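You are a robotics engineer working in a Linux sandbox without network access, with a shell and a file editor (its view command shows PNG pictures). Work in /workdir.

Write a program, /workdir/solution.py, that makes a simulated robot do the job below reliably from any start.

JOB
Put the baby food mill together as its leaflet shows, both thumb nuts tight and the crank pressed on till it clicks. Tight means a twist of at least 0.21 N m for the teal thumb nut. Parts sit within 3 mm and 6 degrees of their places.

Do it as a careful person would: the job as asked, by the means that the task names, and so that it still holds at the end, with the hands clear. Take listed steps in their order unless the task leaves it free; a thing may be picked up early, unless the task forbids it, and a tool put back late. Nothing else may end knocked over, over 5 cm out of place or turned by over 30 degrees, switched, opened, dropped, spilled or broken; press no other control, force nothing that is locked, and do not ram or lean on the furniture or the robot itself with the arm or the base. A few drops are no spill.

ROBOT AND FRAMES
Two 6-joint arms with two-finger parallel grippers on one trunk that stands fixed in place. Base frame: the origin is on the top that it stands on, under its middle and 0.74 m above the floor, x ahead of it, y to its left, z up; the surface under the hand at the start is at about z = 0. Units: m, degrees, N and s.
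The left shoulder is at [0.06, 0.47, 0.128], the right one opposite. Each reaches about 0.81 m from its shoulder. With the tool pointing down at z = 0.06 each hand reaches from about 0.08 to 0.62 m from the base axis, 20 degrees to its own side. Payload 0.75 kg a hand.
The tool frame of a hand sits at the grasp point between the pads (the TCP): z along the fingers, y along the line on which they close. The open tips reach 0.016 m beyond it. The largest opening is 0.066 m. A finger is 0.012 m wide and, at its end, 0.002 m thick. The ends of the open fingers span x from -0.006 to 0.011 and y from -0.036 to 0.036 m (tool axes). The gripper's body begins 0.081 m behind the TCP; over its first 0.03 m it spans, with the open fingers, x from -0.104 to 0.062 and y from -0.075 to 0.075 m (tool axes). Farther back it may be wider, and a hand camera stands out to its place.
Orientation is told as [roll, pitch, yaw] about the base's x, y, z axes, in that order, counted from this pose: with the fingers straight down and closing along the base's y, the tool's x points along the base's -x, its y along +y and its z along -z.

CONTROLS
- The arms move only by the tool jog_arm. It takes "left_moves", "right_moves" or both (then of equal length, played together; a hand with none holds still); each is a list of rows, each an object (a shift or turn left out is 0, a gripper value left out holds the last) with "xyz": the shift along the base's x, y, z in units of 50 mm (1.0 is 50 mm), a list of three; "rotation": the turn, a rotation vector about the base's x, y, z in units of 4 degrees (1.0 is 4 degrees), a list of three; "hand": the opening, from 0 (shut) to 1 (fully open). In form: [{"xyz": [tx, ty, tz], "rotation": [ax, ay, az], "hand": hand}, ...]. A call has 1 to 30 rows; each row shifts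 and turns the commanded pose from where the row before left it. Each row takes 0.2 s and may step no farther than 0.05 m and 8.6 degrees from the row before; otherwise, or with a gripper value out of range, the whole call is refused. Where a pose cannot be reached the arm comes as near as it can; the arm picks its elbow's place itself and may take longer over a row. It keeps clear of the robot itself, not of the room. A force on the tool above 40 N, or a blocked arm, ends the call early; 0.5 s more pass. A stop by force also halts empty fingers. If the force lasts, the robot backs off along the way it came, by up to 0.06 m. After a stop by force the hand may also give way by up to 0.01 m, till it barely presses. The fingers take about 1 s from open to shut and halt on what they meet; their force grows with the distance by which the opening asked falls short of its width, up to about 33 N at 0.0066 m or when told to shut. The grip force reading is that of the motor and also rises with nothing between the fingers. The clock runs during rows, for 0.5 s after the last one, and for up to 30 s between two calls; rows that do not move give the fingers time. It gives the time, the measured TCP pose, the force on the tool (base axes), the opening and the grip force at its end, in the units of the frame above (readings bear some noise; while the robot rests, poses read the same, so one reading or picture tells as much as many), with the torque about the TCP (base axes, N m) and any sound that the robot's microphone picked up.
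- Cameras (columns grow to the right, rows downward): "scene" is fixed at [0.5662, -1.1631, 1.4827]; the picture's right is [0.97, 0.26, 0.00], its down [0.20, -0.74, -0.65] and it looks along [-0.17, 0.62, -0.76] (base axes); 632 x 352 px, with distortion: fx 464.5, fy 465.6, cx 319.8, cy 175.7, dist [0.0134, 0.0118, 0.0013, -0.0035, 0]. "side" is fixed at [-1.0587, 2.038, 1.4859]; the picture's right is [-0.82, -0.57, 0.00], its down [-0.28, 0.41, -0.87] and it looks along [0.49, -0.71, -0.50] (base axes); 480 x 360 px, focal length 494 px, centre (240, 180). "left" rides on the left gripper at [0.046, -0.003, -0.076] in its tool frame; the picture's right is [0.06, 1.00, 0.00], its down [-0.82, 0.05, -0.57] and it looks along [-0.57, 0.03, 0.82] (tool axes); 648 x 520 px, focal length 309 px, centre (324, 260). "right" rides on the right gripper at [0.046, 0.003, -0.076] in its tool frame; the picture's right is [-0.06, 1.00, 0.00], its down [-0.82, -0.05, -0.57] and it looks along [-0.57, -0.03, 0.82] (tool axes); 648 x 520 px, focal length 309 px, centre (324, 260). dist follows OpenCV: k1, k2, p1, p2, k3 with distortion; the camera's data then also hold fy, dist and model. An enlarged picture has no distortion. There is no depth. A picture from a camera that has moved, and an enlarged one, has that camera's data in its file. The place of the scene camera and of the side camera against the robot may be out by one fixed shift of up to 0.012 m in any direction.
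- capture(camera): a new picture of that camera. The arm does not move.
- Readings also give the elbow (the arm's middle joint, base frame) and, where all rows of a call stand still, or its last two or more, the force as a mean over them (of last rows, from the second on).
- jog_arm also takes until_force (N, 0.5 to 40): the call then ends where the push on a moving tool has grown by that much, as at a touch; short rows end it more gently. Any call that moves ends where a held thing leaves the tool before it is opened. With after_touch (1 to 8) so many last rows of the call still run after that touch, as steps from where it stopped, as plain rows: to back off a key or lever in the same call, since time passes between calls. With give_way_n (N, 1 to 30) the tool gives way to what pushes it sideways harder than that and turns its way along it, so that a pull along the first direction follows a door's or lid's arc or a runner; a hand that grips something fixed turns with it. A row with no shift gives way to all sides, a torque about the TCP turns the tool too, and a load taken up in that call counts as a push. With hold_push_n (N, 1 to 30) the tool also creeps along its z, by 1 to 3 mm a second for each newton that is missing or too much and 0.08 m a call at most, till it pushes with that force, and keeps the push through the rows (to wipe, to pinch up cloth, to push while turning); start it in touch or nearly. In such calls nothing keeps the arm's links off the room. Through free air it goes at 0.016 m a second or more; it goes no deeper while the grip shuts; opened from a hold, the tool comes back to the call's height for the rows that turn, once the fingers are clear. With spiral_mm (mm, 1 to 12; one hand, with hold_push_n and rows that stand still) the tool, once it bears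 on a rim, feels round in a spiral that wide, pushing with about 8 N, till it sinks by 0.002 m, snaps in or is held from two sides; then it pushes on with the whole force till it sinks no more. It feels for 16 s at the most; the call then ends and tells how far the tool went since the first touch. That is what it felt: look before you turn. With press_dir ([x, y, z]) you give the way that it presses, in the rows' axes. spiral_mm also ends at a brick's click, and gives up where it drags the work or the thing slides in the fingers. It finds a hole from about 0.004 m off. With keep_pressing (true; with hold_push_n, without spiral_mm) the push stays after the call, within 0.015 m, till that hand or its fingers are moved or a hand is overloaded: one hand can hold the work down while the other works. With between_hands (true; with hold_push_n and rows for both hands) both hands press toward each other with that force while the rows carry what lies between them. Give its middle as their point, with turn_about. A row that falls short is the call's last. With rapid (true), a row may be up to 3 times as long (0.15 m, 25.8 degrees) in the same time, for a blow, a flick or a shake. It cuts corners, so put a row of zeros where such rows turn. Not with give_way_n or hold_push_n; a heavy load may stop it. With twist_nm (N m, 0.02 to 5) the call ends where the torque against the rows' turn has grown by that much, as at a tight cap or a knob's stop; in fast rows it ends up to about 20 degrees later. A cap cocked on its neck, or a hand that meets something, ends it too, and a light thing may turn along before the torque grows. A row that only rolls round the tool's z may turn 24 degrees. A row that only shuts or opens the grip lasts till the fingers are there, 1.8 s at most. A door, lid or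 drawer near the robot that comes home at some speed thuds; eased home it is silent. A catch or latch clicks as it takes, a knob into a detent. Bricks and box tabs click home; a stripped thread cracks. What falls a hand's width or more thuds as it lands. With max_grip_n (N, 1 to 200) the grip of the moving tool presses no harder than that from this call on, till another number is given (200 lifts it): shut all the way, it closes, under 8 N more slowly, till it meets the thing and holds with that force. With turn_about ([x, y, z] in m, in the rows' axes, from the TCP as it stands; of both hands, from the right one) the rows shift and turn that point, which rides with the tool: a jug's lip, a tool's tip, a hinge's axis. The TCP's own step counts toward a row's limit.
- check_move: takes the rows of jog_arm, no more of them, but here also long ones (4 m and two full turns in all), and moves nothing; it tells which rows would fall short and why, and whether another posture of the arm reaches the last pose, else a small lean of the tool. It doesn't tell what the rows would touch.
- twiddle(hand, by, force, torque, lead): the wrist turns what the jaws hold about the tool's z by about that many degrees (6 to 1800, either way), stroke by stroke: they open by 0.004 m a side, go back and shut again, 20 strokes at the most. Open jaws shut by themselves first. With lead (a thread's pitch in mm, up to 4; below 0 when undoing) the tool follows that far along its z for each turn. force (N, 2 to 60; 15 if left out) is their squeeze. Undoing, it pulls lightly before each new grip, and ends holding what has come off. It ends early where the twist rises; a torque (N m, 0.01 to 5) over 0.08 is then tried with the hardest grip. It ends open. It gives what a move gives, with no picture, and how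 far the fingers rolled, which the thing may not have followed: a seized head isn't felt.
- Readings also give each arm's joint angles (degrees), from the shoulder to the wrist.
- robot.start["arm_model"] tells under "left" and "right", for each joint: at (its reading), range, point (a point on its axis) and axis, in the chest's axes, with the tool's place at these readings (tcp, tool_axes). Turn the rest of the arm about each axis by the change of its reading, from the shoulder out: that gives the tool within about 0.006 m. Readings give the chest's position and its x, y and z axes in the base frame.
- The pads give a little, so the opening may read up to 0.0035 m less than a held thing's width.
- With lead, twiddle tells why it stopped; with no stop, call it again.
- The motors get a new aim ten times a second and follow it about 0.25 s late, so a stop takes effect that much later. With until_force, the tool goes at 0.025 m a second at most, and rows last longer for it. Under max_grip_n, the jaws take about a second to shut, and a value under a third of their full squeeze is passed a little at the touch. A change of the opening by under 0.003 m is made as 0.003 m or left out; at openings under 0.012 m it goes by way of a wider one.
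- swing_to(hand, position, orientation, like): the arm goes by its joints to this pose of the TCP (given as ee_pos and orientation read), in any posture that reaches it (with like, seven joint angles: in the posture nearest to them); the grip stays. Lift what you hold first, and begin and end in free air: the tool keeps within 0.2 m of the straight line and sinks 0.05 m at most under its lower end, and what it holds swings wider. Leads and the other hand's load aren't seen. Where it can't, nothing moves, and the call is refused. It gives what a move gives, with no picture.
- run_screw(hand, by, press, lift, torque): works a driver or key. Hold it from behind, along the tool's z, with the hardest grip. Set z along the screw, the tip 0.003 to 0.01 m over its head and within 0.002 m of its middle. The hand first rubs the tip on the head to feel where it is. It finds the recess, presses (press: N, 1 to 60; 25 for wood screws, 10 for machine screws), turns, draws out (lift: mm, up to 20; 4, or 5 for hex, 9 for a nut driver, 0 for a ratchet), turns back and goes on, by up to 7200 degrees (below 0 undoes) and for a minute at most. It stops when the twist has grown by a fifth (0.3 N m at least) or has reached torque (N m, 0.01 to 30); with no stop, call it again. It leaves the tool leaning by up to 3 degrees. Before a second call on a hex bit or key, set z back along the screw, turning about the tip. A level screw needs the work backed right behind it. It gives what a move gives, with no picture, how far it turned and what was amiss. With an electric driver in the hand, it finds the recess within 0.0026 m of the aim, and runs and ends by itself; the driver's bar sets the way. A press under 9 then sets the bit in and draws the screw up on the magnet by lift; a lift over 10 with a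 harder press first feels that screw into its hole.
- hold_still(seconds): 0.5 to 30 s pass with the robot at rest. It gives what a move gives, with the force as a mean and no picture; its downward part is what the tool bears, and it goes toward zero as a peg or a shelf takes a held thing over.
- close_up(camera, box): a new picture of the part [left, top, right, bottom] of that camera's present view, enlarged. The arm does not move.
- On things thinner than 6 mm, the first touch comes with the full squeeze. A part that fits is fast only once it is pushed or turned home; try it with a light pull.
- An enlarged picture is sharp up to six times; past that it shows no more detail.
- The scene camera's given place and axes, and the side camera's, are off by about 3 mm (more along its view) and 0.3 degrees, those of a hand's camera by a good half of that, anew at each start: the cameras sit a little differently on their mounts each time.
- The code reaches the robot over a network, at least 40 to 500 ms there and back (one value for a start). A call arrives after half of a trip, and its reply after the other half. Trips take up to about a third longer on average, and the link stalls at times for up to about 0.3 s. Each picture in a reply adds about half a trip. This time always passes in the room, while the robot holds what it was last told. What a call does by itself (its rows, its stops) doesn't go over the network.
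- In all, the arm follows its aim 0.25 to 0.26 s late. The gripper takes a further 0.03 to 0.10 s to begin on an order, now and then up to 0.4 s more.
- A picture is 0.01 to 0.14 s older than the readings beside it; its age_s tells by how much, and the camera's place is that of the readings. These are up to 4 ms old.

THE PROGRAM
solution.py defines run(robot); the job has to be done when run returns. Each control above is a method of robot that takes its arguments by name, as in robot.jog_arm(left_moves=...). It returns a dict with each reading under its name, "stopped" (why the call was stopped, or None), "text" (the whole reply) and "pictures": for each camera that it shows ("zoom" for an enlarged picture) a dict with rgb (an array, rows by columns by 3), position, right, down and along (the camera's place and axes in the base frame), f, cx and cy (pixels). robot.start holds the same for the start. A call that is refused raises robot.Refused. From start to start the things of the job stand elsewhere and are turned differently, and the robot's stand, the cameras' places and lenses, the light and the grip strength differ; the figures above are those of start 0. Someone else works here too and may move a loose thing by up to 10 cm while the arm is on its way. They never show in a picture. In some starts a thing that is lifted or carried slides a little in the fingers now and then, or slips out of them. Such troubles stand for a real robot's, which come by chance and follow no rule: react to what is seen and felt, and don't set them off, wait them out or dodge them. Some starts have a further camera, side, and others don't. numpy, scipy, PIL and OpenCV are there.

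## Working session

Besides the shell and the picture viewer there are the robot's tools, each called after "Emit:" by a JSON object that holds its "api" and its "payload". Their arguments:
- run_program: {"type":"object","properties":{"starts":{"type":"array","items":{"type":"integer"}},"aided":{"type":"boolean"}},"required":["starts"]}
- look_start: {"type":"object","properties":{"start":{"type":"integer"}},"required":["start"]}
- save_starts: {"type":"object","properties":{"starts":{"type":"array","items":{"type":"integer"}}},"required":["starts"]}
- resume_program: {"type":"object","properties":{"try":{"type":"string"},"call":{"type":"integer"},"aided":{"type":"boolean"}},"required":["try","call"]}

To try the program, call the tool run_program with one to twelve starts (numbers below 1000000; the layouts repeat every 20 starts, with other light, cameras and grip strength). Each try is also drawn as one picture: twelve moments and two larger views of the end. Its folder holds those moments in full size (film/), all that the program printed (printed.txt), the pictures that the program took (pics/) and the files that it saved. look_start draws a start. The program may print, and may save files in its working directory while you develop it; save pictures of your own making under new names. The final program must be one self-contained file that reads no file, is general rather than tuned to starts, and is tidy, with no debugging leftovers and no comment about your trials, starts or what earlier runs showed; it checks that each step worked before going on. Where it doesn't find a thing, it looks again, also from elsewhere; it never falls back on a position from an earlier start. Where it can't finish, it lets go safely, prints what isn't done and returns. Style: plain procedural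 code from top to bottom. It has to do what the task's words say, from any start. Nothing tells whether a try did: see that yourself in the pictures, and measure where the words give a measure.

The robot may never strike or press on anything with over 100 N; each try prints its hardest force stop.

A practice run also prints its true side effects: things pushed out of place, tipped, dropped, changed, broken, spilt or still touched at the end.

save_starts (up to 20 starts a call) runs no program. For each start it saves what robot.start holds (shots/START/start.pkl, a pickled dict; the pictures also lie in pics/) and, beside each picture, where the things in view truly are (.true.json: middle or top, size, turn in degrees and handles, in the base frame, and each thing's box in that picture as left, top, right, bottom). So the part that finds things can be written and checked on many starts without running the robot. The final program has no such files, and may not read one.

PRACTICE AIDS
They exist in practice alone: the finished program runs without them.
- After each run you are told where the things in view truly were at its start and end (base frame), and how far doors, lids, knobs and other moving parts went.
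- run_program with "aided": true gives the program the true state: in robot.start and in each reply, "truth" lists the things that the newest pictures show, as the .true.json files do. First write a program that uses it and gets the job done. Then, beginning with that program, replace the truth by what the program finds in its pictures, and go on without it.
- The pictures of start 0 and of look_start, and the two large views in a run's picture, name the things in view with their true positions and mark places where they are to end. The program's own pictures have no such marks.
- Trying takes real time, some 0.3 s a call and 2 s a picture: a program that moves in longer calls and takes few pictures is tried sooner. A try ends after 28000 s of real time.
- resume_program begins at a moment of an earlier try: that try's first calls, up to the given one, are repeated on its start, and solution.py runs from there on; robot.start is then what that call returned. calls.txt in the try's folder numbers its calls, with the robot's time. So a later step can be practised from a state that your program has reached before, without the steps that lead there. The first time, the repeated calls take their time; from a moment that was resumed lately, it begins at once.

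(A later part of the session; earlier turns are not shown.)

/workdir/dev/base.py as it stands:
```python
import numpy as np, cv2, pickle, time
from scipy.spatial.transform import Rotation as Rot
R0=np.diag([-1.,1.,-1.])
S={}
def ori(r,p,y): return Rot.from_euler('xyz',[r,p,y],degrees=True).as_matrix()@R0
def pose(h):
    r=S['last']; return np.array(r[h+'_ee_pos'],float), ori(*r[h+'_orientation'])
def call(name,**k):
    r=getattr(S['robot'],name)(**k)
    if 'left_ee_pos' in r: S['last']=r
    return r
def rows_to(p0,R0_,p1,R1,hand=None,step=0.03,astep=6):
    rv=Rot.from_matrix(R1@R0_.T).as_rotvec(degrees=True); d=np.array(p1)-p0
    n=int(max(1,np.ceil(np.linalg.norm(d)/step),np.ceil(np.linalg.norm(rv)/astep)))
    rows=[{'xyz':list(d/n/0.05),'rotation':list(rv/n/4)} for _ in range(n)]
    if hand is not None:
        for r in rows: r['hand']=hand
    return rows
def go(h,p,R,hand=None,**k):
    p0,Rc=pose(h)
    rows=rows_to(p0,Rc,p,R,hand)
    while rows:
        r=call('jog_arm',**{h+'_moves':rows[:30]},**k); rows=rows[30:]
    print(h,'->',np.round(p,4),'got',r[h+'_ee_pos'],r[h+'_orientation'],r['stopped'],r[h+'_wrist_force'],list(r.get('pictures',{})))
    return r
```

View /workdir/runs/003_start17/film.png

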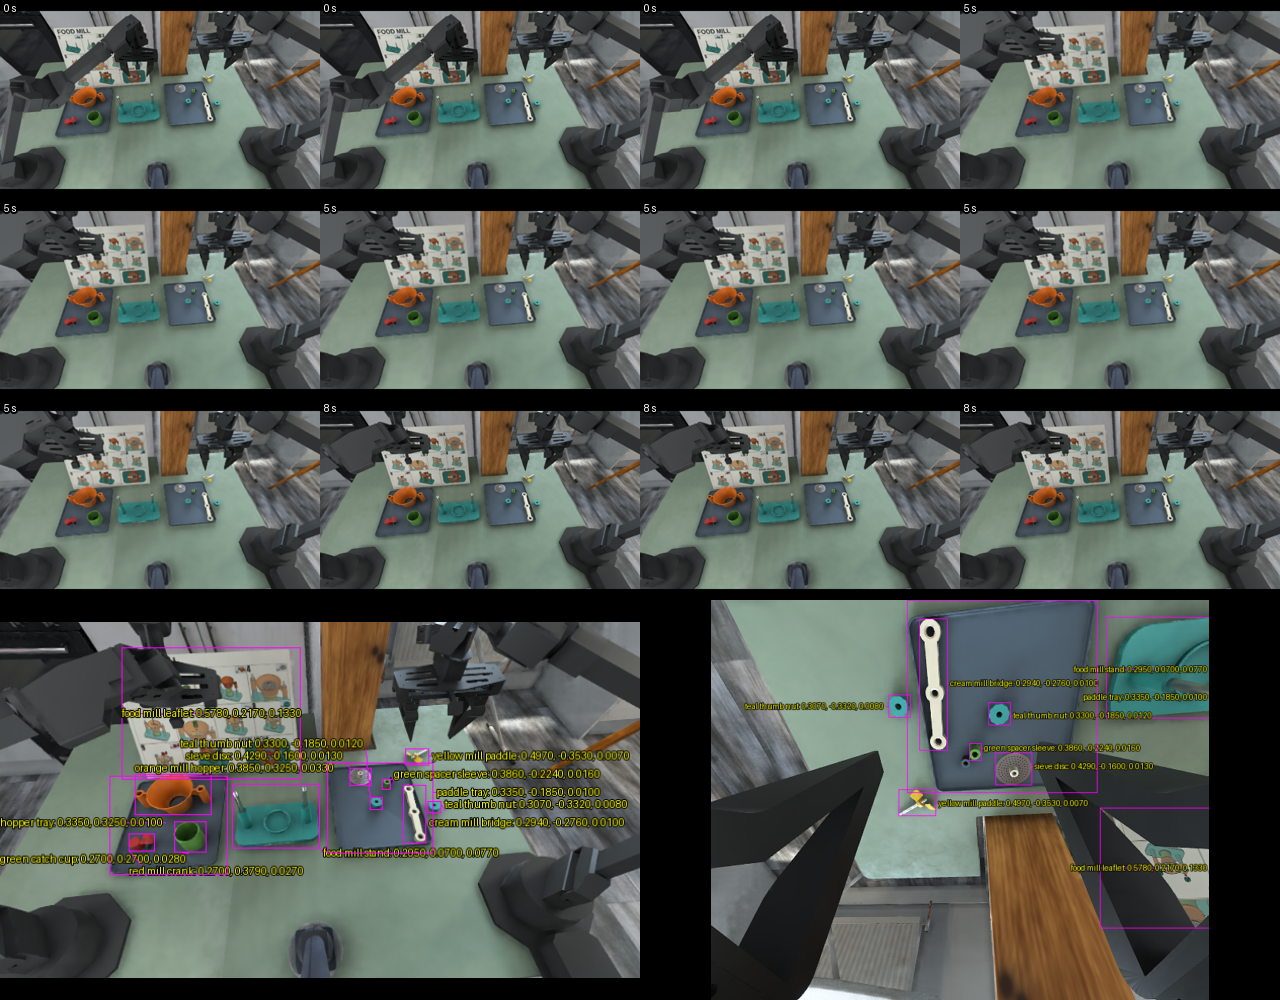

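```bash
cd /workdir; cat > dev/mont.py <<'E'
import sys
from PIL import Image, ImageDraw
# usage: mont.py out cols scale rot files...
out,cols,scale,rot=sys.argv[1],int(sys.argv[2]),float(sys.argv[3]),int(sys.argv[4])
fs=sys.argv[5:]
ims=[Image.open(f).convert('RGB') for f in fs]
ims=[i.rotate(rot,expand=True).resize((int(i.width*scale),int(i.height*scale)),Image.LANCZOS) for i in ims]
w=max(i.width for i in ims);h=max(i.height for i in ims)
W=Image.new('RGB',(w*cols,h*((len(ims)+cols-1)//cols)))
for k,i in enumerate(ims):
    ImageDraw.Draw(i).text((3,3),'/'.join(fs[k].split('/')[-3:]).replace('/pics',''),fill=(255,255,0))
    W.paste(i,((k%cols)*w,(k//cols)*h))
W.save(out)
E
P=runs/003_start17/pics; python3 dev/mont.py dev/m.png 3 1 180 $P/005_left.png $P/007_left.png $P/008_zoom.png $P/009_zoom.png $P/010_zoom.png $P/002_zoom.png
```

```text
(no output)
```

View /workdir/dev/m.png

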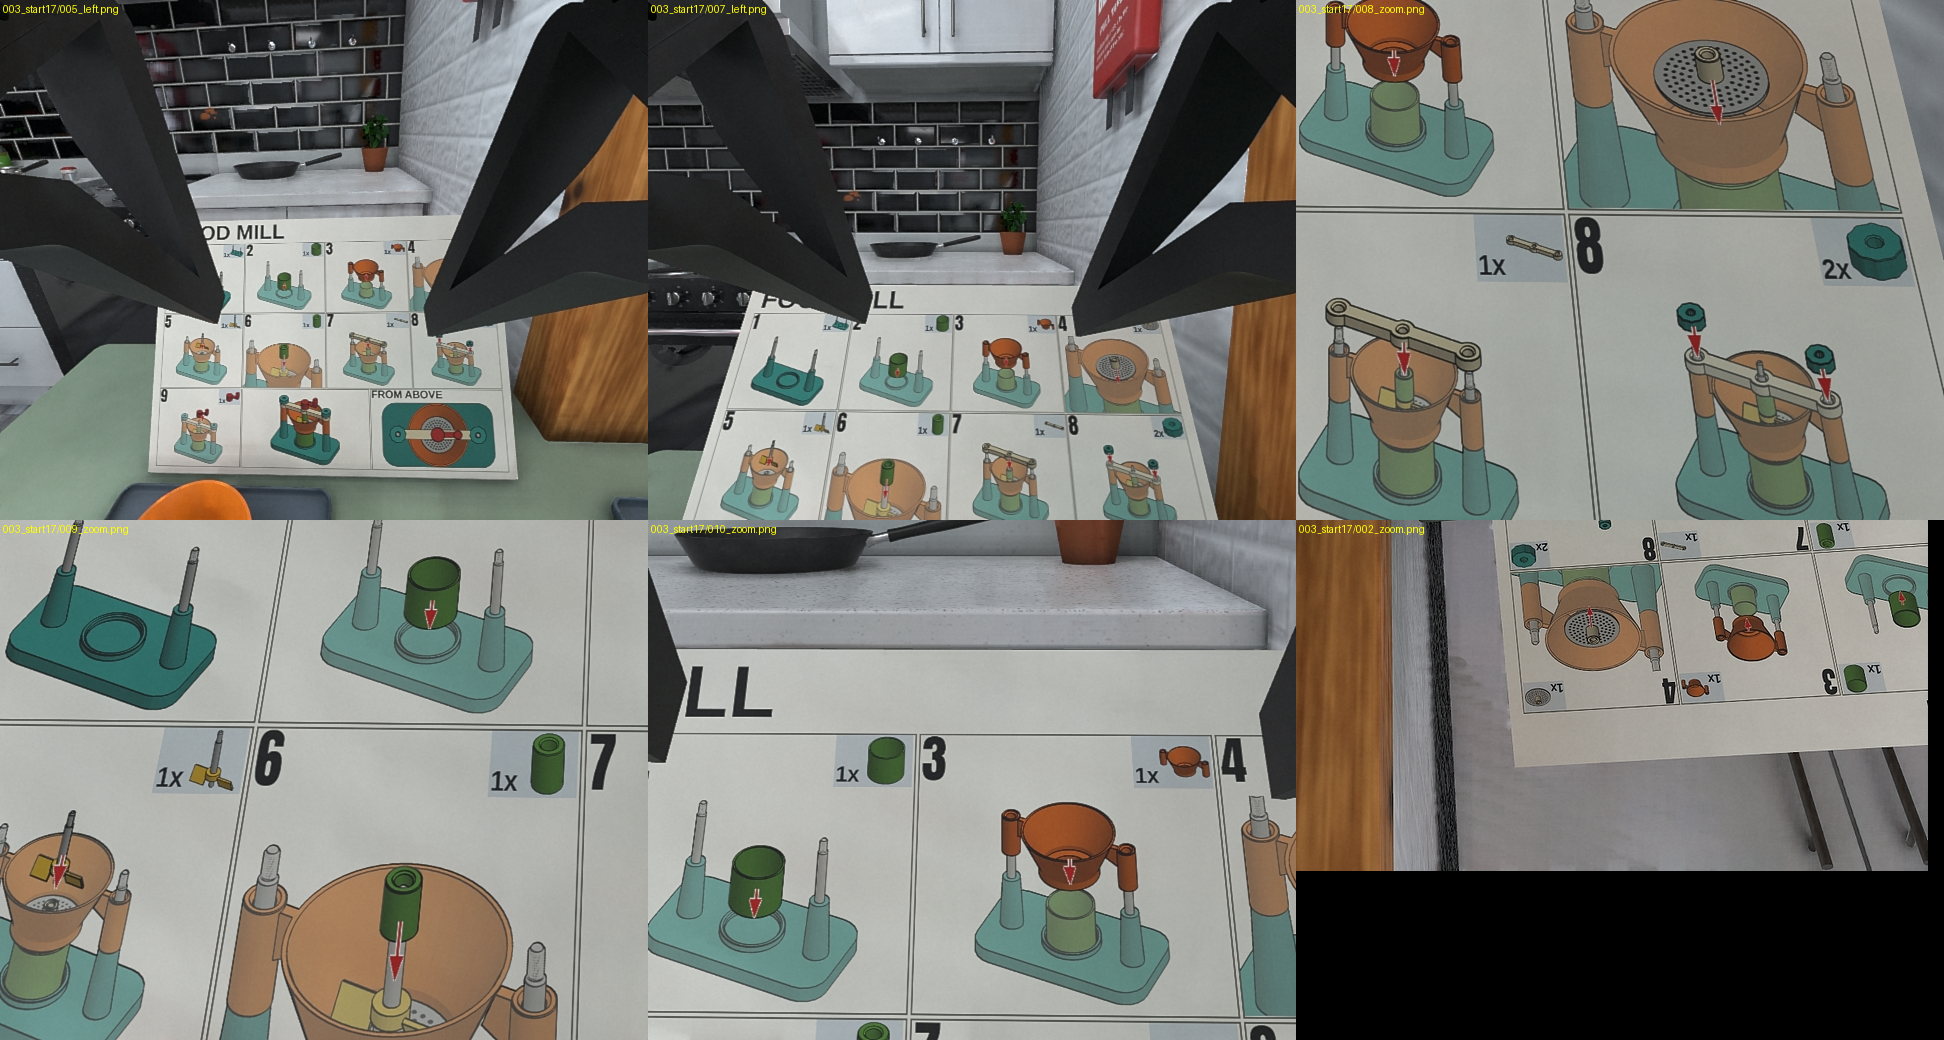

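```bash
cd /workdir; cat >> dev/base.py <<'E'
def project(pic,P):
    d=np.atleast_2d(P)-pic['position']
    z=d@pic['along']
    return np.c_[pic['cx']+pic['f']*(d@pic['right'])/z, pic['cy']+pic['f']*(d@pic['down'])/z]
def camat(h):
    p,R=pose(h); s=1 if h=='left' else -1
    al=np.array([-0.57,0.03*s,0.82]); al/=np.linalg.norm(al)
    ri=np.array([0.06*s,1,0.]); ri-=al*(ri@al); ri/=np.linalg.norm(ri); dn=np.cross(al,ri)
    return dict(position=p+R@[0.046,-0.003*s,-0.076],right=R@ri,down=R@dn,along=R@al,f=309.4,cx=324,cy=260)
def zoom(h,P,w,tag=None):
    c=camat(h); u,v=project(c,P)[0]; dist=(np.array(P)-c['position'])@c['along']
    a=max(54,w/2/dist*c['f']); b=a*520/648
    u=np.clip(u,a,648-a); v=np.clip(v,b,520-b)
    r=call('close_up',camera=h,box=[int(u-a),int(v-b),int(u+a),int(v+b)])
    pic=r['pictures']['zoom']
    if tag:
        pickle.dump(pic,open(tag+'.pkl','wb')); cv2.imwrite(tag+'.png',pic['rgb'][::-1,::-1,::-1])
    return pic
def view(h,P,dist,el,az,w,tag):
    """camera looks at P from elevation el, heading az; P is 15 deg off the camera axis, away from the fingers"""
    s=1 if h=='left' else -1
    d=np.array([np.cos(np.radians(el))*np.cos(np.radians(az)),np.cos(np.radians(el))*np.sin(np.radians(az)),-np.sin(np.radians(el))])
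    R=ori(0,el-90+12,az)
    p=np.array(P)-d*dist-R@[0.046,-0.003*s,-0.076]
    go(h,p,R)
    return zoom(h,P,w,tag)
E
cat dev/base.py > solution.py; cat >> solution.py <<'E'
def run(robot):
    S['robot']=robot; S['last']=robot.start
    go('left',[0.33,0.2,0.30],ori(0,-20,0))
    zoom('left',[0.515,0.33,0.05],0.16,'l9'); zoom('left',[0.515,0.22,0.05],0.16,'l10'); zoom('left',[0.515,0.1,0.05],0.16,'l11')
    view('left',[0.385,0.325,0.04],0.24,90,0,0.19,'hop_top')
    view('left',[0.385,0.325,0.04],0.26,45,0,0.19,'hop_45')
    view('left',[0.27,0.379,0.03],0.2,88,0,0.08,'crank_top')
    view('left',[0.27,0.379,0.03],0.2,60,0,0.08,'crank_60')
    view('left',[0.27,0.27,0.03],0.2,88,0,0.08,'cup_top')
    go('left',[0.27,0.2,0.25],ori(0,0,0))
    view('left',[0.295,0.07,0.08],0.30,88,0,0.24,'stand_top')
    view('left',[0.295,0.07,0.08],0.30,30,-20,0.24,'stand_30')
    zoom('left',[0.295,0.14,0.13],0.05,'post_30')
    go('left',[0.25,0.3,0.3],ori(0,0,0))
    view('right',[0.429,-0.16,0.013],0.2,88,0,0.08,'sieve_top')
    view('right',[0.429,-0.16,0.013],0.2,30,0,0.08,'sieve_30')
    view('right',[0.386,-0.224,0.016],0.2,30,0,0.07,'sleeve_30')
    view('right',[0.386,-0.224,0.016],0.18,88,0,0.07,'sleeve_top')
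    view('right',[0.497,-0.353,0.01],0.18,88,0,0.10,'paddle_top')
    view('right',[0.497,-0.353,0.01],0.2,40,0,0.10,'paddle_40')
    view('right',[0.294,-0.276,0.01],0.2,88,70,0.19,'bridge_top')
    view('right',[0.294,-0.276,0.01],0.22,35,70,0.19,'bridge_35')
    view('right',[0.33,-0.185,0.012],0.18,88,30,0.05,'nut_top')
    view('right',[0.33,-0.185,0.012],0.18,35,30,0.05,'nut_35')
E
```

```text
(no output)
```

Emit:
{"api": "run_program", "payload": {"starts": [17]}}

```text
start 17: the program ran to its end; ended at 49 s after 41 calls; force stops 1, the hardest at 49 N; side effects: none; picture: runs/004_start17/film.png
truly, at the start (base frame, m): food mill stand middle [0.295, 0.07, 0.077], turned -90.0 degrees; green catch cup middle [0.27, 0.27, 0.028], turned -90.0 degrees; orange mill hopper middle [0.385, 0.325, 0.033], turned -90.0 degrees; sieve disc middle [0.429, -0.16, 0.013], turned 76.0 degrees; yellow mill paddle middle [0.497, -0.353, 0.007], turned 32.0 degrees; green spacer sleeve middle [0.386, -0.224, 0.016], turned -92.0 degrees; cream mill bridge middle [0.294, -0.276, 0.01], turned 176.0 degrees; teal thumb nut middle [0.33, -0.185, 0.012], turned -90.0 degrees; teal thumb nut middle [0.307, -0.332, 0.008], turned -63.0 degrees; red mill crank middle [0.27, 0.379, 0.027], turned -90.0 degrees; food mill leaflet middle [0.578, 0.217, 0.133], turned -90.0 degrees; paddle tray middle [0.335, -0.185, 0.01], turned -90.0 degrees; hopper tray middle [0.335, 0.325, 0.01], turned -90.0 degrees
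truly, at the end (base frame, m): food mill stand middle [0.295, 0.07, 0.077], turned -90.0 degrees; green catch cup middle [0.27, 0.27, 0.028], turned -90.0 degrees; orange mill hopper middle [0.385, 0.325, 0.033], turned -90.0 degrees; sieve disc middle [0.429, -0.16, 0.013], turned 76.0 degrees; yellow mill paddle middle [0.497, -0.353, 0.007], turned 32.0 degrees; green spacer sleeve middle [0.386, -0.224, 0.016], turned -92.0 degrees; cream mill bridge middle [0.294, -0.276, 0.01], turned 176.0 degrees; teal thumb nut middle [0.33, -0.185, 0.012], turned -90.0 degrees; red mill crank middle [0.27, 0.379, 0.027], turned -90.0 degrees; paddle tray middle [0.335, -0.185, 0.01], turned -90.0 degrees; hopper tray middle [0.335, 0.325, 0.01], turned -90.0 degrees; food mill leaflet middle [0.578, 0.217, 0.133], turned -90.0 degrees
left -> [0.33 0.2  0.3 ] got [0.3304, 0.1962, 0.3011] [0.1, -19.5, -0.7] None [2.7, -3.6, 1.7] []
left -> [0.4142 0.328  0.1961] got [0.4114, 0.3333, 0.1998] [-0.3, 11.5, 1.2] None [-4.7, 0.4, -2.0] []
left -> [0.2811 0.328  0.1852] got [0.2832, 0.3261, 0.187] [0.6, -32.7, -0.8] None [1.9, -2.0, 1.2] []
left -> [0.2951 0.382  0.147 ] got [0.2919, 0.3843, 0.1469] [-0.2, 9.6, 0.2] None [-1.7, 0.4, -1.7] []
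left -> [0.2372 0.382  0.1451] got [0.2406, 0.3802, 0.1476] [-0.3, -17.6, 0.1] None [0.7, -0.2, 2.0] []
left -> [0.2951 0.273  0.147 ] got [0.2918, 0.2758, 0.1432] [0.6, 9.2, 0.0] None [-2.9, 1.0, -0.7] []
left -> [0.27 0.2  0.25] got [0.271, 0.1986, 0.2492] [0.1, 0.5, -0.2] None [-1.9, 1.8, -1.6] []
left -> [0.3166 0.073  0.297 ] got [0.3192, 0.0784, 0.2904] [-1.1, 8.2, 0.1] None [-4.7, 5.8, -6.0] []
left -> [0.1339 0.1318 0.2133] got [0.1278, 0.134, 0.2138] [1.5, -46.9, -21.0] None [-0.4, -3.2, 0.3] []
left -> [0.25 0.3  0.3 ] got [0.2508, 0.3032, 0.3027] [0.1, -0.6, 0.6] None [-1.0, 2.0, -2.9] []
right -> [ 0.4541 -0.163   0.13  ] got [0.4173, -0.1716, 0.1545] [-0.8, 9.0, 0.0] stopped in row 9 (right hand): the force on the tool passed its limit at 49 N (the readings are from after the stop); the commanded pose is now the measured one [4.0, 3.5, 1.8] []
right -> [ 0.3431 -0.163   0.0963] got [0.3437, -0.165, 0.1047] [1.2, -48.6, -0.3] None [-0.1, 1.0, 1.5] []
right -> [ 0.3001 -0.227   0.0993] got [0.3024, -0.2267, 0.0974] [-0.9, -48.2, 1.0] None [1.2, 2.1, -1.6] []
right -> [ 0.4118 -0.227   0.1131] got [0.4077, -0.2305, 0.1128] [-0.6, 9.7, -0.8] None [-3.4, -1.7, -0.5] []
right -> [ 0.5228 -0.356   0.1071] got [0.5224, -0.3545, 0.1069] [0.7, 10.4, -0.4] None [-5.7, -0.6, -1.7] []
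right -> [ 0.4268 -0.356   0.107 ] got [0.4295, -0.3564, 0.105] [-0.7, -37.4, 0.1] None [4.5, 2.4, -0.8] []
right -> [ 0.3054 -0.2534  0.127 ] got [0.3036, -0.2546, 0.1309] [0.9, 9.0, 70.3] None [-2.8, -2.3, -1.0] []
right -> [ 0.2644 -0.3661  0.112 ] got [0.2663, -0.3638, 0.1148] [-0.4, -42.7, 70.7] None [1.1, 0.7, -0.5] []
right -> [ 0.3539 -0.1747  0.1091] got [0.3506, -0.1774, 0.1051] [-0.4, 10.0, 29.8] None [-2.6, -2.9, -0.3] []
right -> [ 0.2778 -0.2186  0.091 ] got [0.2812, -0.2171, 0.0913] [0.0, -42.4, 29.0] None [0.7, 2.2, 0.2] []
```

```bash
cd /workdir; P=runs/004_start17; python3 dev/mont.py dev/m.png 3 1 0 $P/l9.png $P/l10.png $P/l11.png $P/hop_top.png $P/hop_45.png $P/cup_top.png $P/stand_top.png $P/stand_30.png $P/post_30.png;  python3 dev/mont.py dev/m2.png 3 1 0 $P/crank_top.png $P/crank_60.png $P/sieve_top.png $P/sieve_30.png $P/sleeve_30.png $P/sleeve_top.png $P/paddle_top.png $P/paddle_40.png $P/bridge_top.png $P/bridge_35.png $P/nut_top.png $P/nut_35.png
```

```text
(no output)
```

View /workdir/dev/m.png

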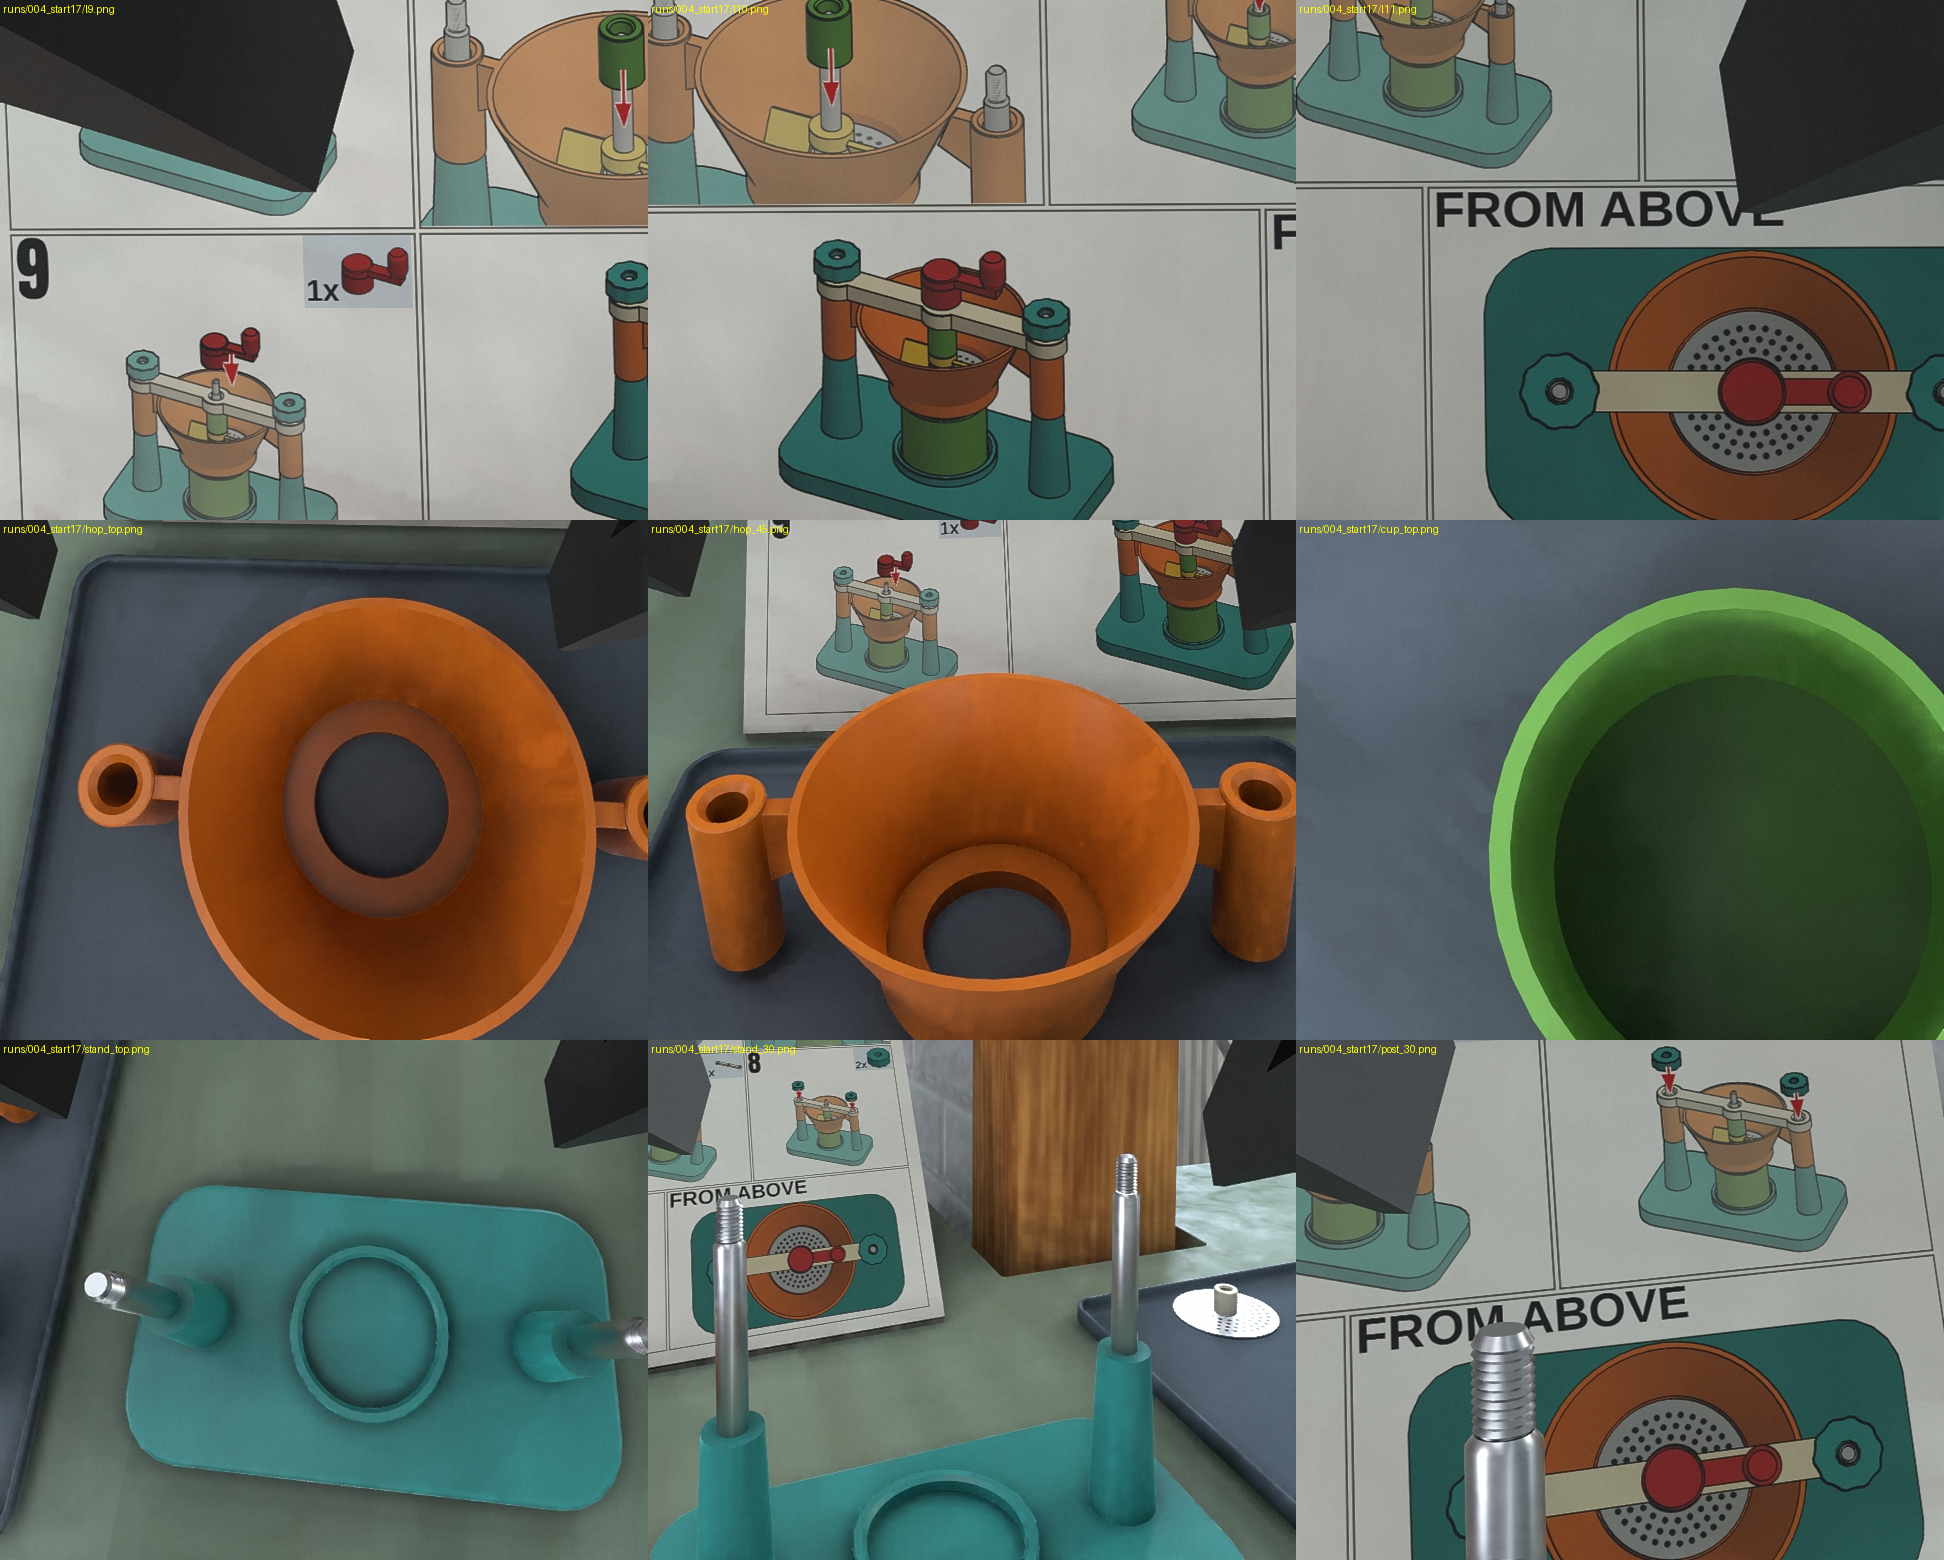

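View /workdir/dev/m2.png

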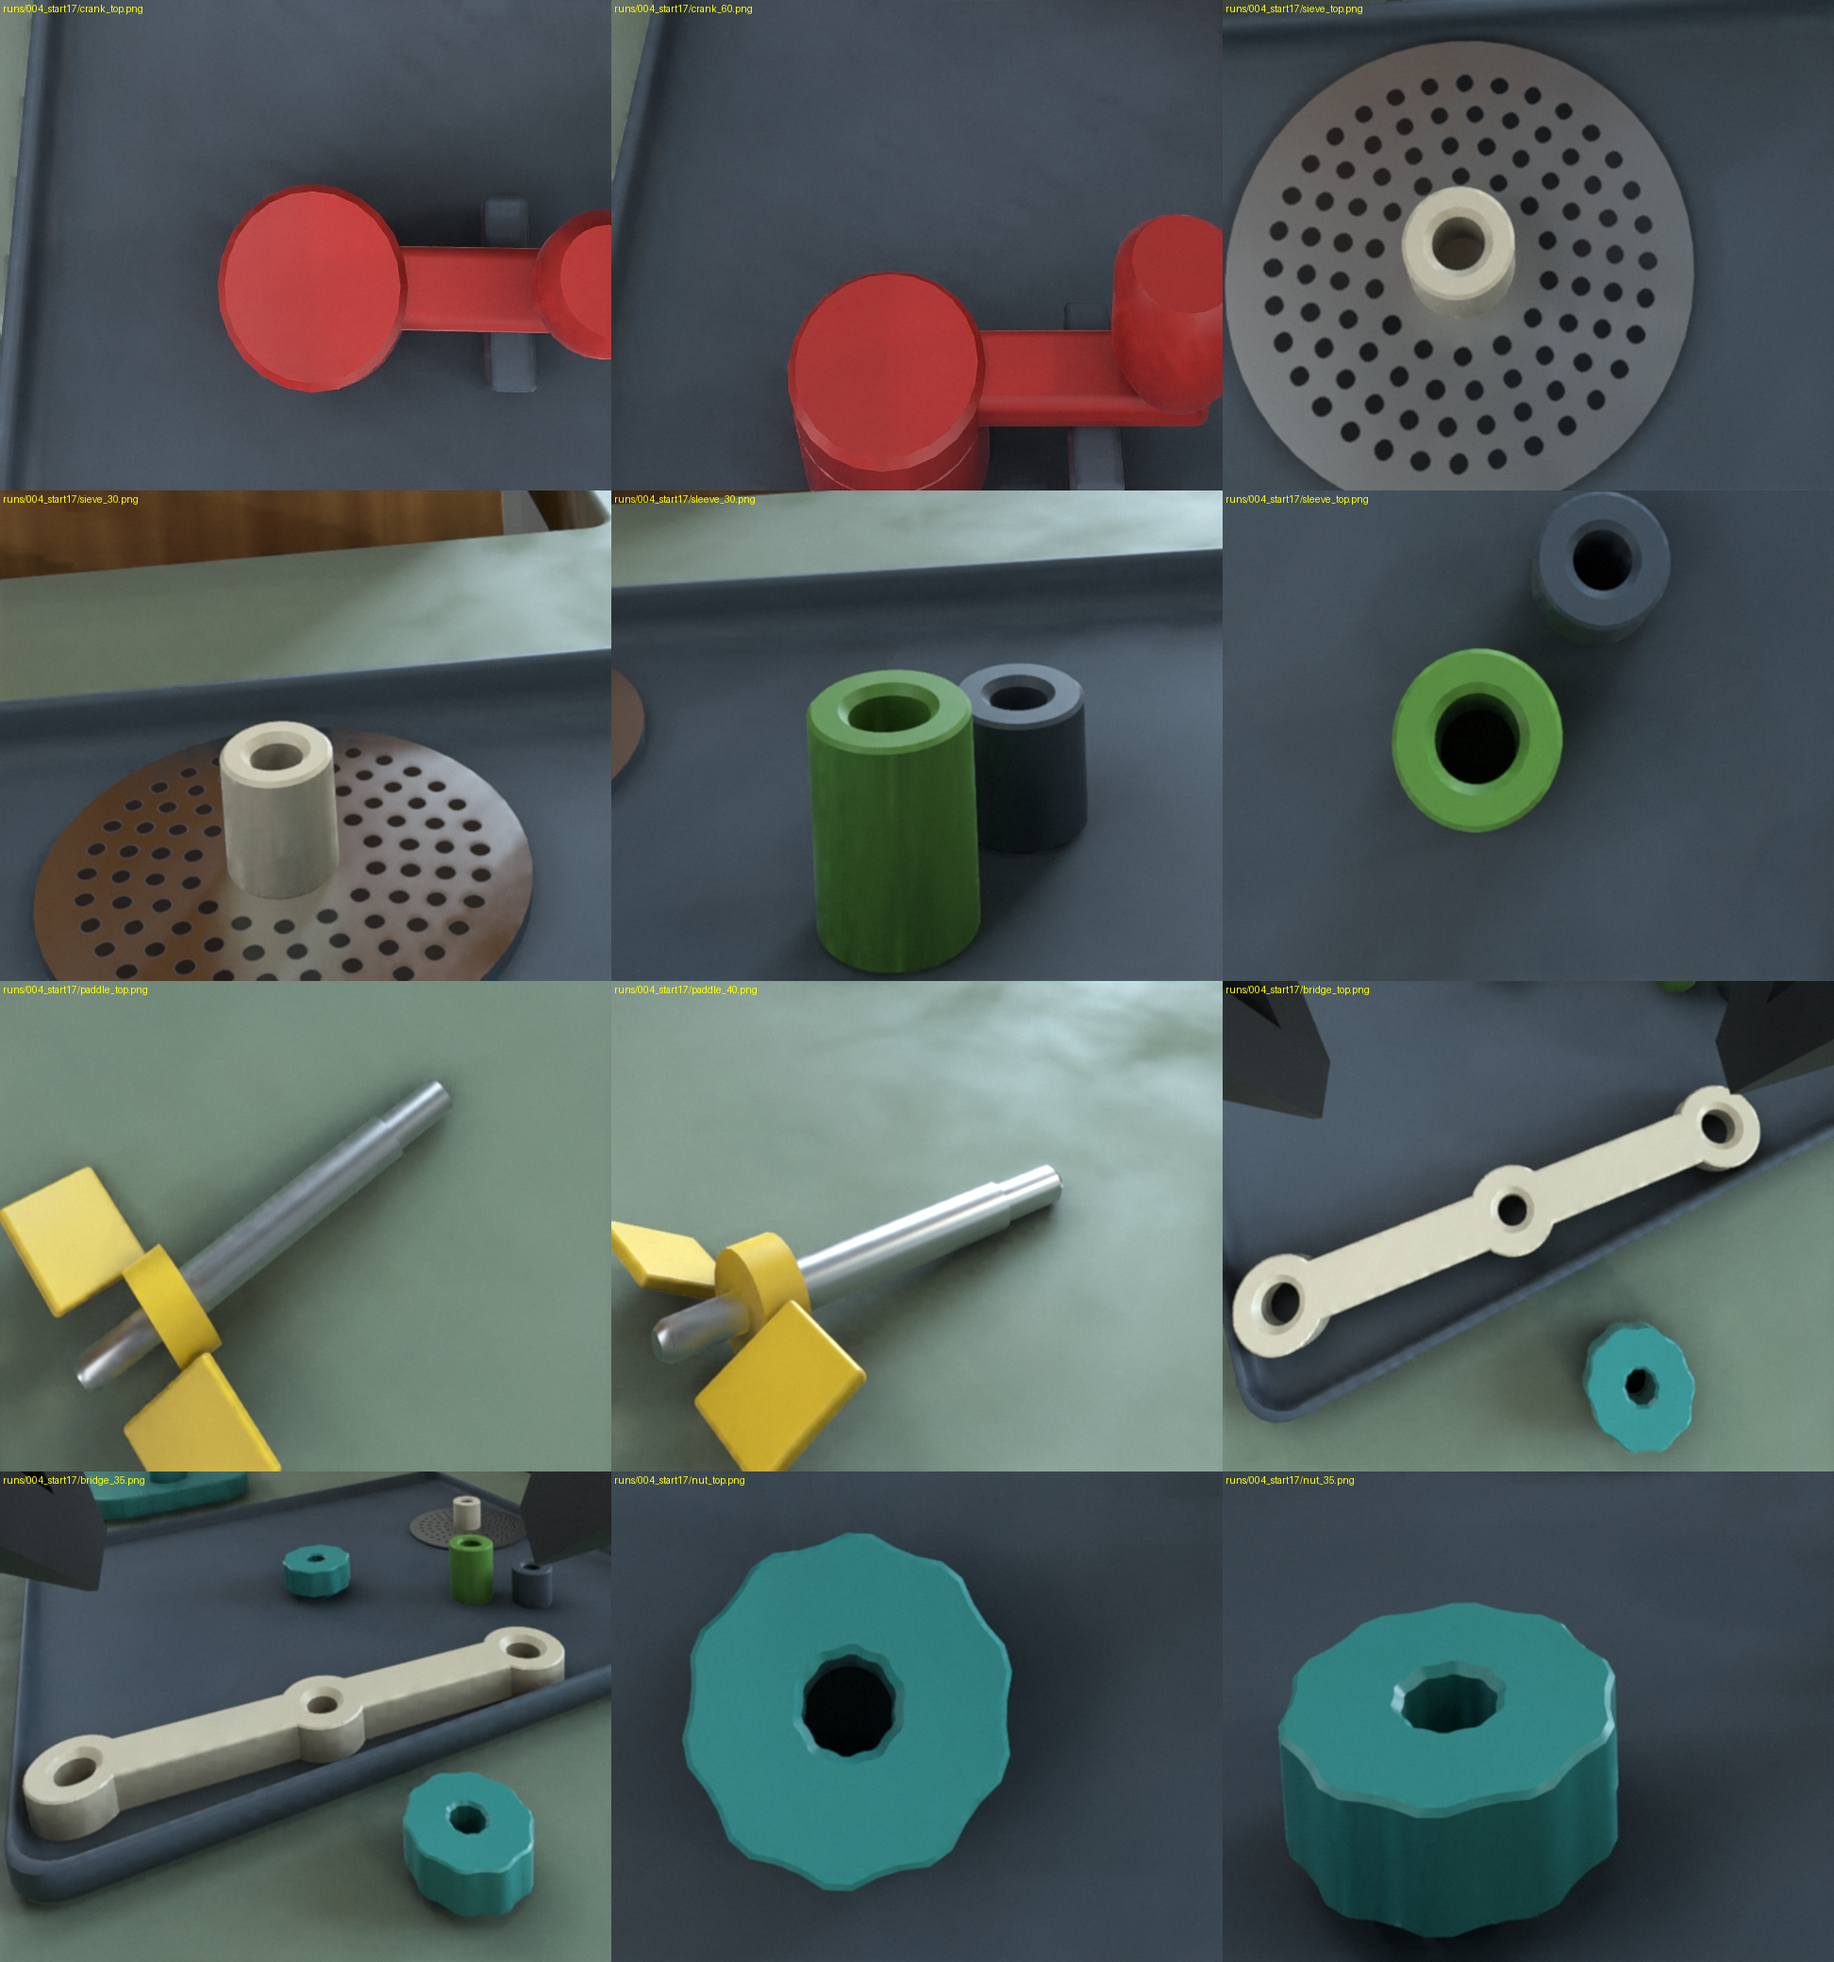

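View /workdir/runs/004_start17/film.png

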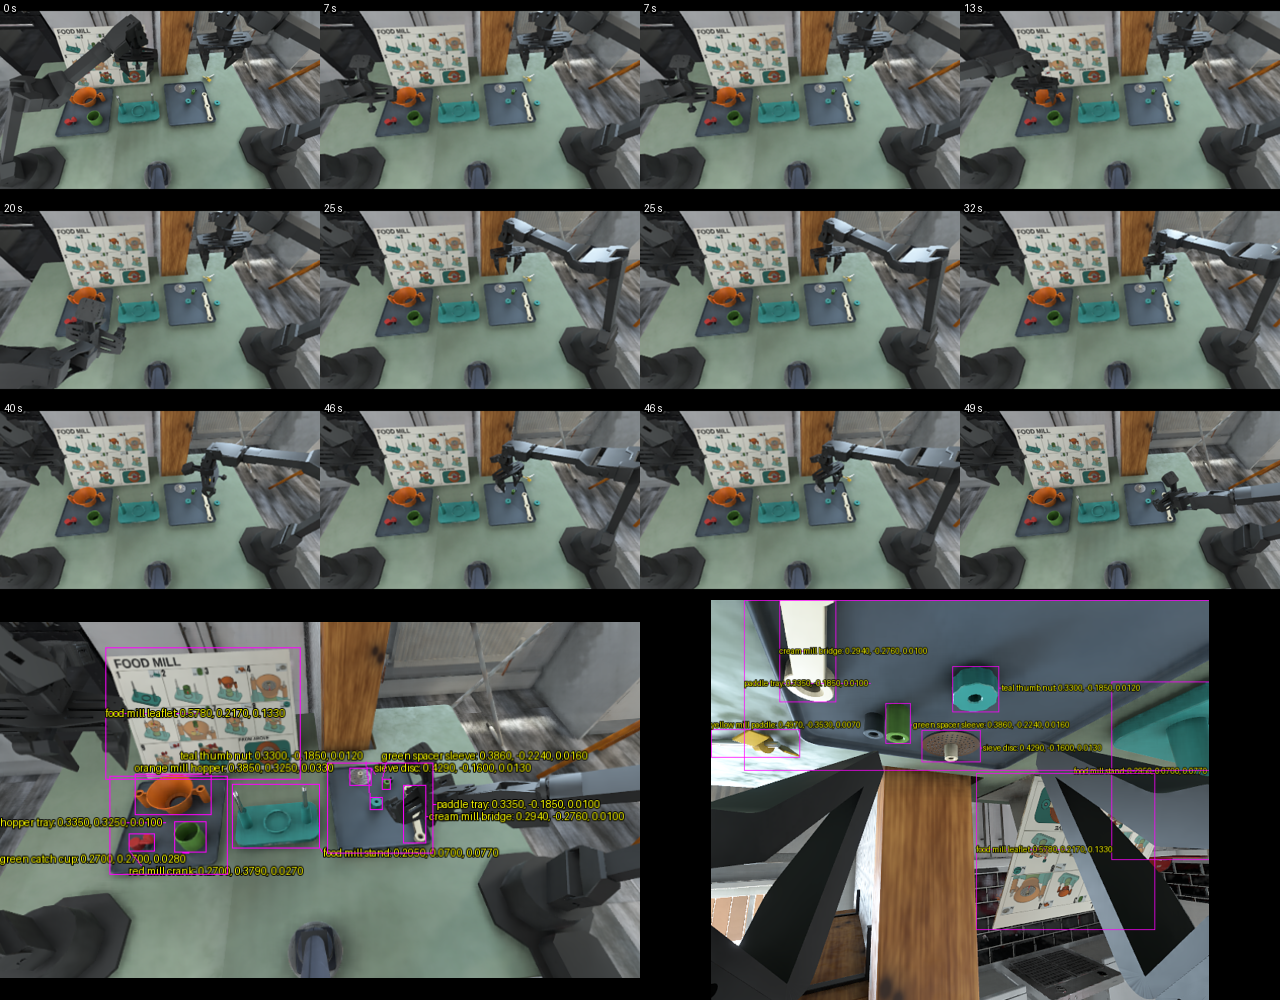

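```bash
cd /workdir; cat dev/base.py > solution.py; cat >> solution.py <<'E'
def run(robot):
    S['robot']=robot; S['last']=robot.start
    log=[]
    def jog(h,rows,tag,**k):
        r=call('jog_arm',**{h+'_moves':rows},**k)
        log.append((tag,h,rows,{k:v for k,v in r.items() if k!='pictures'}))
        return r
    h='left'
    p,R=pose(h)
    log.append(('start',h,[],{k:v for k,v in robot.start.items() if k!='pictures'}))
    jog(h,[{}],'null')
    jog(h,rows_to(p,R,[0.295,0.1,0.22],ori(0,0,-40)),'go')
    jog(h,[{}]*3,'null'); jog(h,[{}]*10,'null')
    for ax in range(3):
        for sg,n in ((1,8),(-1,12),(1,4)):
            for i in range(n):
                d=[0,0,0]; d[ax]=sg*0.0015/0.05
                jog(h,[{'xyz':d}],f'ax{ax}')
    for ax in range(3):
        for sg,n in ((1,5),(-1,8),(1,3)):
            for i in range(n):
                d=[0,0,0]; d[ax]=sg*0.6/4
                jog(h,[{'rotation':d}],f'rot{ax}')
    pickle.dump(log,open('log.pkl','wb'))
    print(S['last']['text'])
    r=call('check_move',right_moves=[{'xyz':[0,6,0]}]); print(r['text'], r.keys())
E
```

```text
(no output)
```

Emit:
{"api": "run_program", "payload": {"starts": [0]}}

```text
start 0: the program ran to its end; ended at 144 s after 125 calls; force stops 0; side effects: none; picture: runs/005_start0/film.png
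truly, at the start (base frame, m): food mill stand middle [0.295, 0.07, 0.077], turned -90.0 degrees; green catch cup middle [0.27, 0.27, 0.028], turned -90.0 degrees; orange mill hopper middle [0.385, 0.325, 0.033], turned -90.0 degrees; sieve disc middle [0.342, -0.337, 0.009], turned 27.0 degrees; yellow mill paddle middle [0.407, -0.293, 0.042], turned -91.0 degrees; green spacer sleeve middle [0.343, -0.248, 0.016], turned 99.0 degrees; cream mill bridge middle [0.26, -0.185, 0.01], turned -90.0 degrees; teal thumb nut middle [0.33, -0.185, 0.012], turned -90.0 degrees; teal thumb nut middle [0.08, -0.212, 0.008], turned -130.0 degrees; red mill crank middle [0.228, 0.437, 0.017], turned 125.0 degrees; paddle tray middle [0.335, -0.185, 0.01], turned -90.0 degrees; hopper tray middle [0.335, 0.325, 0.01], turned -90.0 degrees; food mill leaflet middle [0.599, 0.223, 0.133], turned -88.0 degrees
truly, at the end (base frame, m): food mill stand middle [0.295, 0.07, 0.077], turned -90.0 degrees; green catch cup middle [0.27, 0.27, 0.028], turned -90.0 degrees; orange mill hopper middle [0.385, 0.325, 0.033], turned -90.0 degrees; sieve disc middle [0.342, -0.337, 0.009], turned 27.0 degrees; yellow mill paddle middle [0.407, -0.293, 0.042], turned -91.0 degrees; green spacer sleeve middle [0.343, -0.248, 0.016], turned 99.0 degrees; cream mill bridge middle [0.26, -0.185, 0.01], turned -90.0 degrees; teal thumb nut middle [0.33, -0.185, 0.012], turned -90.0 degrees; teal thumb nut middle [0.08, -0.212, 0.008], turned -130.0 degrees; red mill crank middle [0.228, 0.437, 0.017], turned 125.0 degrees; paddle tray middle [0.335, -0.185, 0.01], turned -90.0 degrees; hopper tray middle [0.335, 0.325, 0.01], turned -90.0 degrees; food mill leaflet middle [0.599, 0.223, 0.133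], turned -88.0 degrees
clock: 143.9
left_ee_pos: [0.293, 0.101, 0.2201]
left_orientation: [-0.7, 0.8, -40.1]
left_wrist_force: [0.2, -0.1, 1.3]
left_wrist_torque: [0.05, 0.05, -0.03]
left_grip_width: 0.066
left_grasp_force: 0.1
left_joint angles: [57.3, 15.9, 0.0, 70.4, 0.9, 94.3, 17.2]
left_elbow: [0.1349, 0.3529, 0.3999]
right_ee_pos: [0.3971, -0.265, 0.2224]
right_orientation: [-0.4, 0.7, 0.1]
right_wrist_force: [-1.1, -0.6, 0.6]
right_wrist_torque: [-0.02, -0.01, 0.01]
right_grip_width: 0.066
right_grasp_force: 0.0
right_joint angles: [31.2, 7.3, 0.0, 81.8, 0.1, 91.7, 31.1]
right_elbow: [0.143, -0.419, 0.418]
left joints allow a turn about the tool's z of: [190.0, -150.0]
chest position: [0.0001, 0.0, 0.1281]
chest axes: [[1.0, 0.0, 0.0], [0.0, 1.0, 0.0], [0.0, 0.0, 1.0]]
right hand would fall short: row 1 (row 1: the arm is stretched; short by 0.097 m and 0.0 degrees; no clear posture reaches the last pose from here) dict_keys(['stopped', 'text', 'right hand would fall short', 'pictures'])
```

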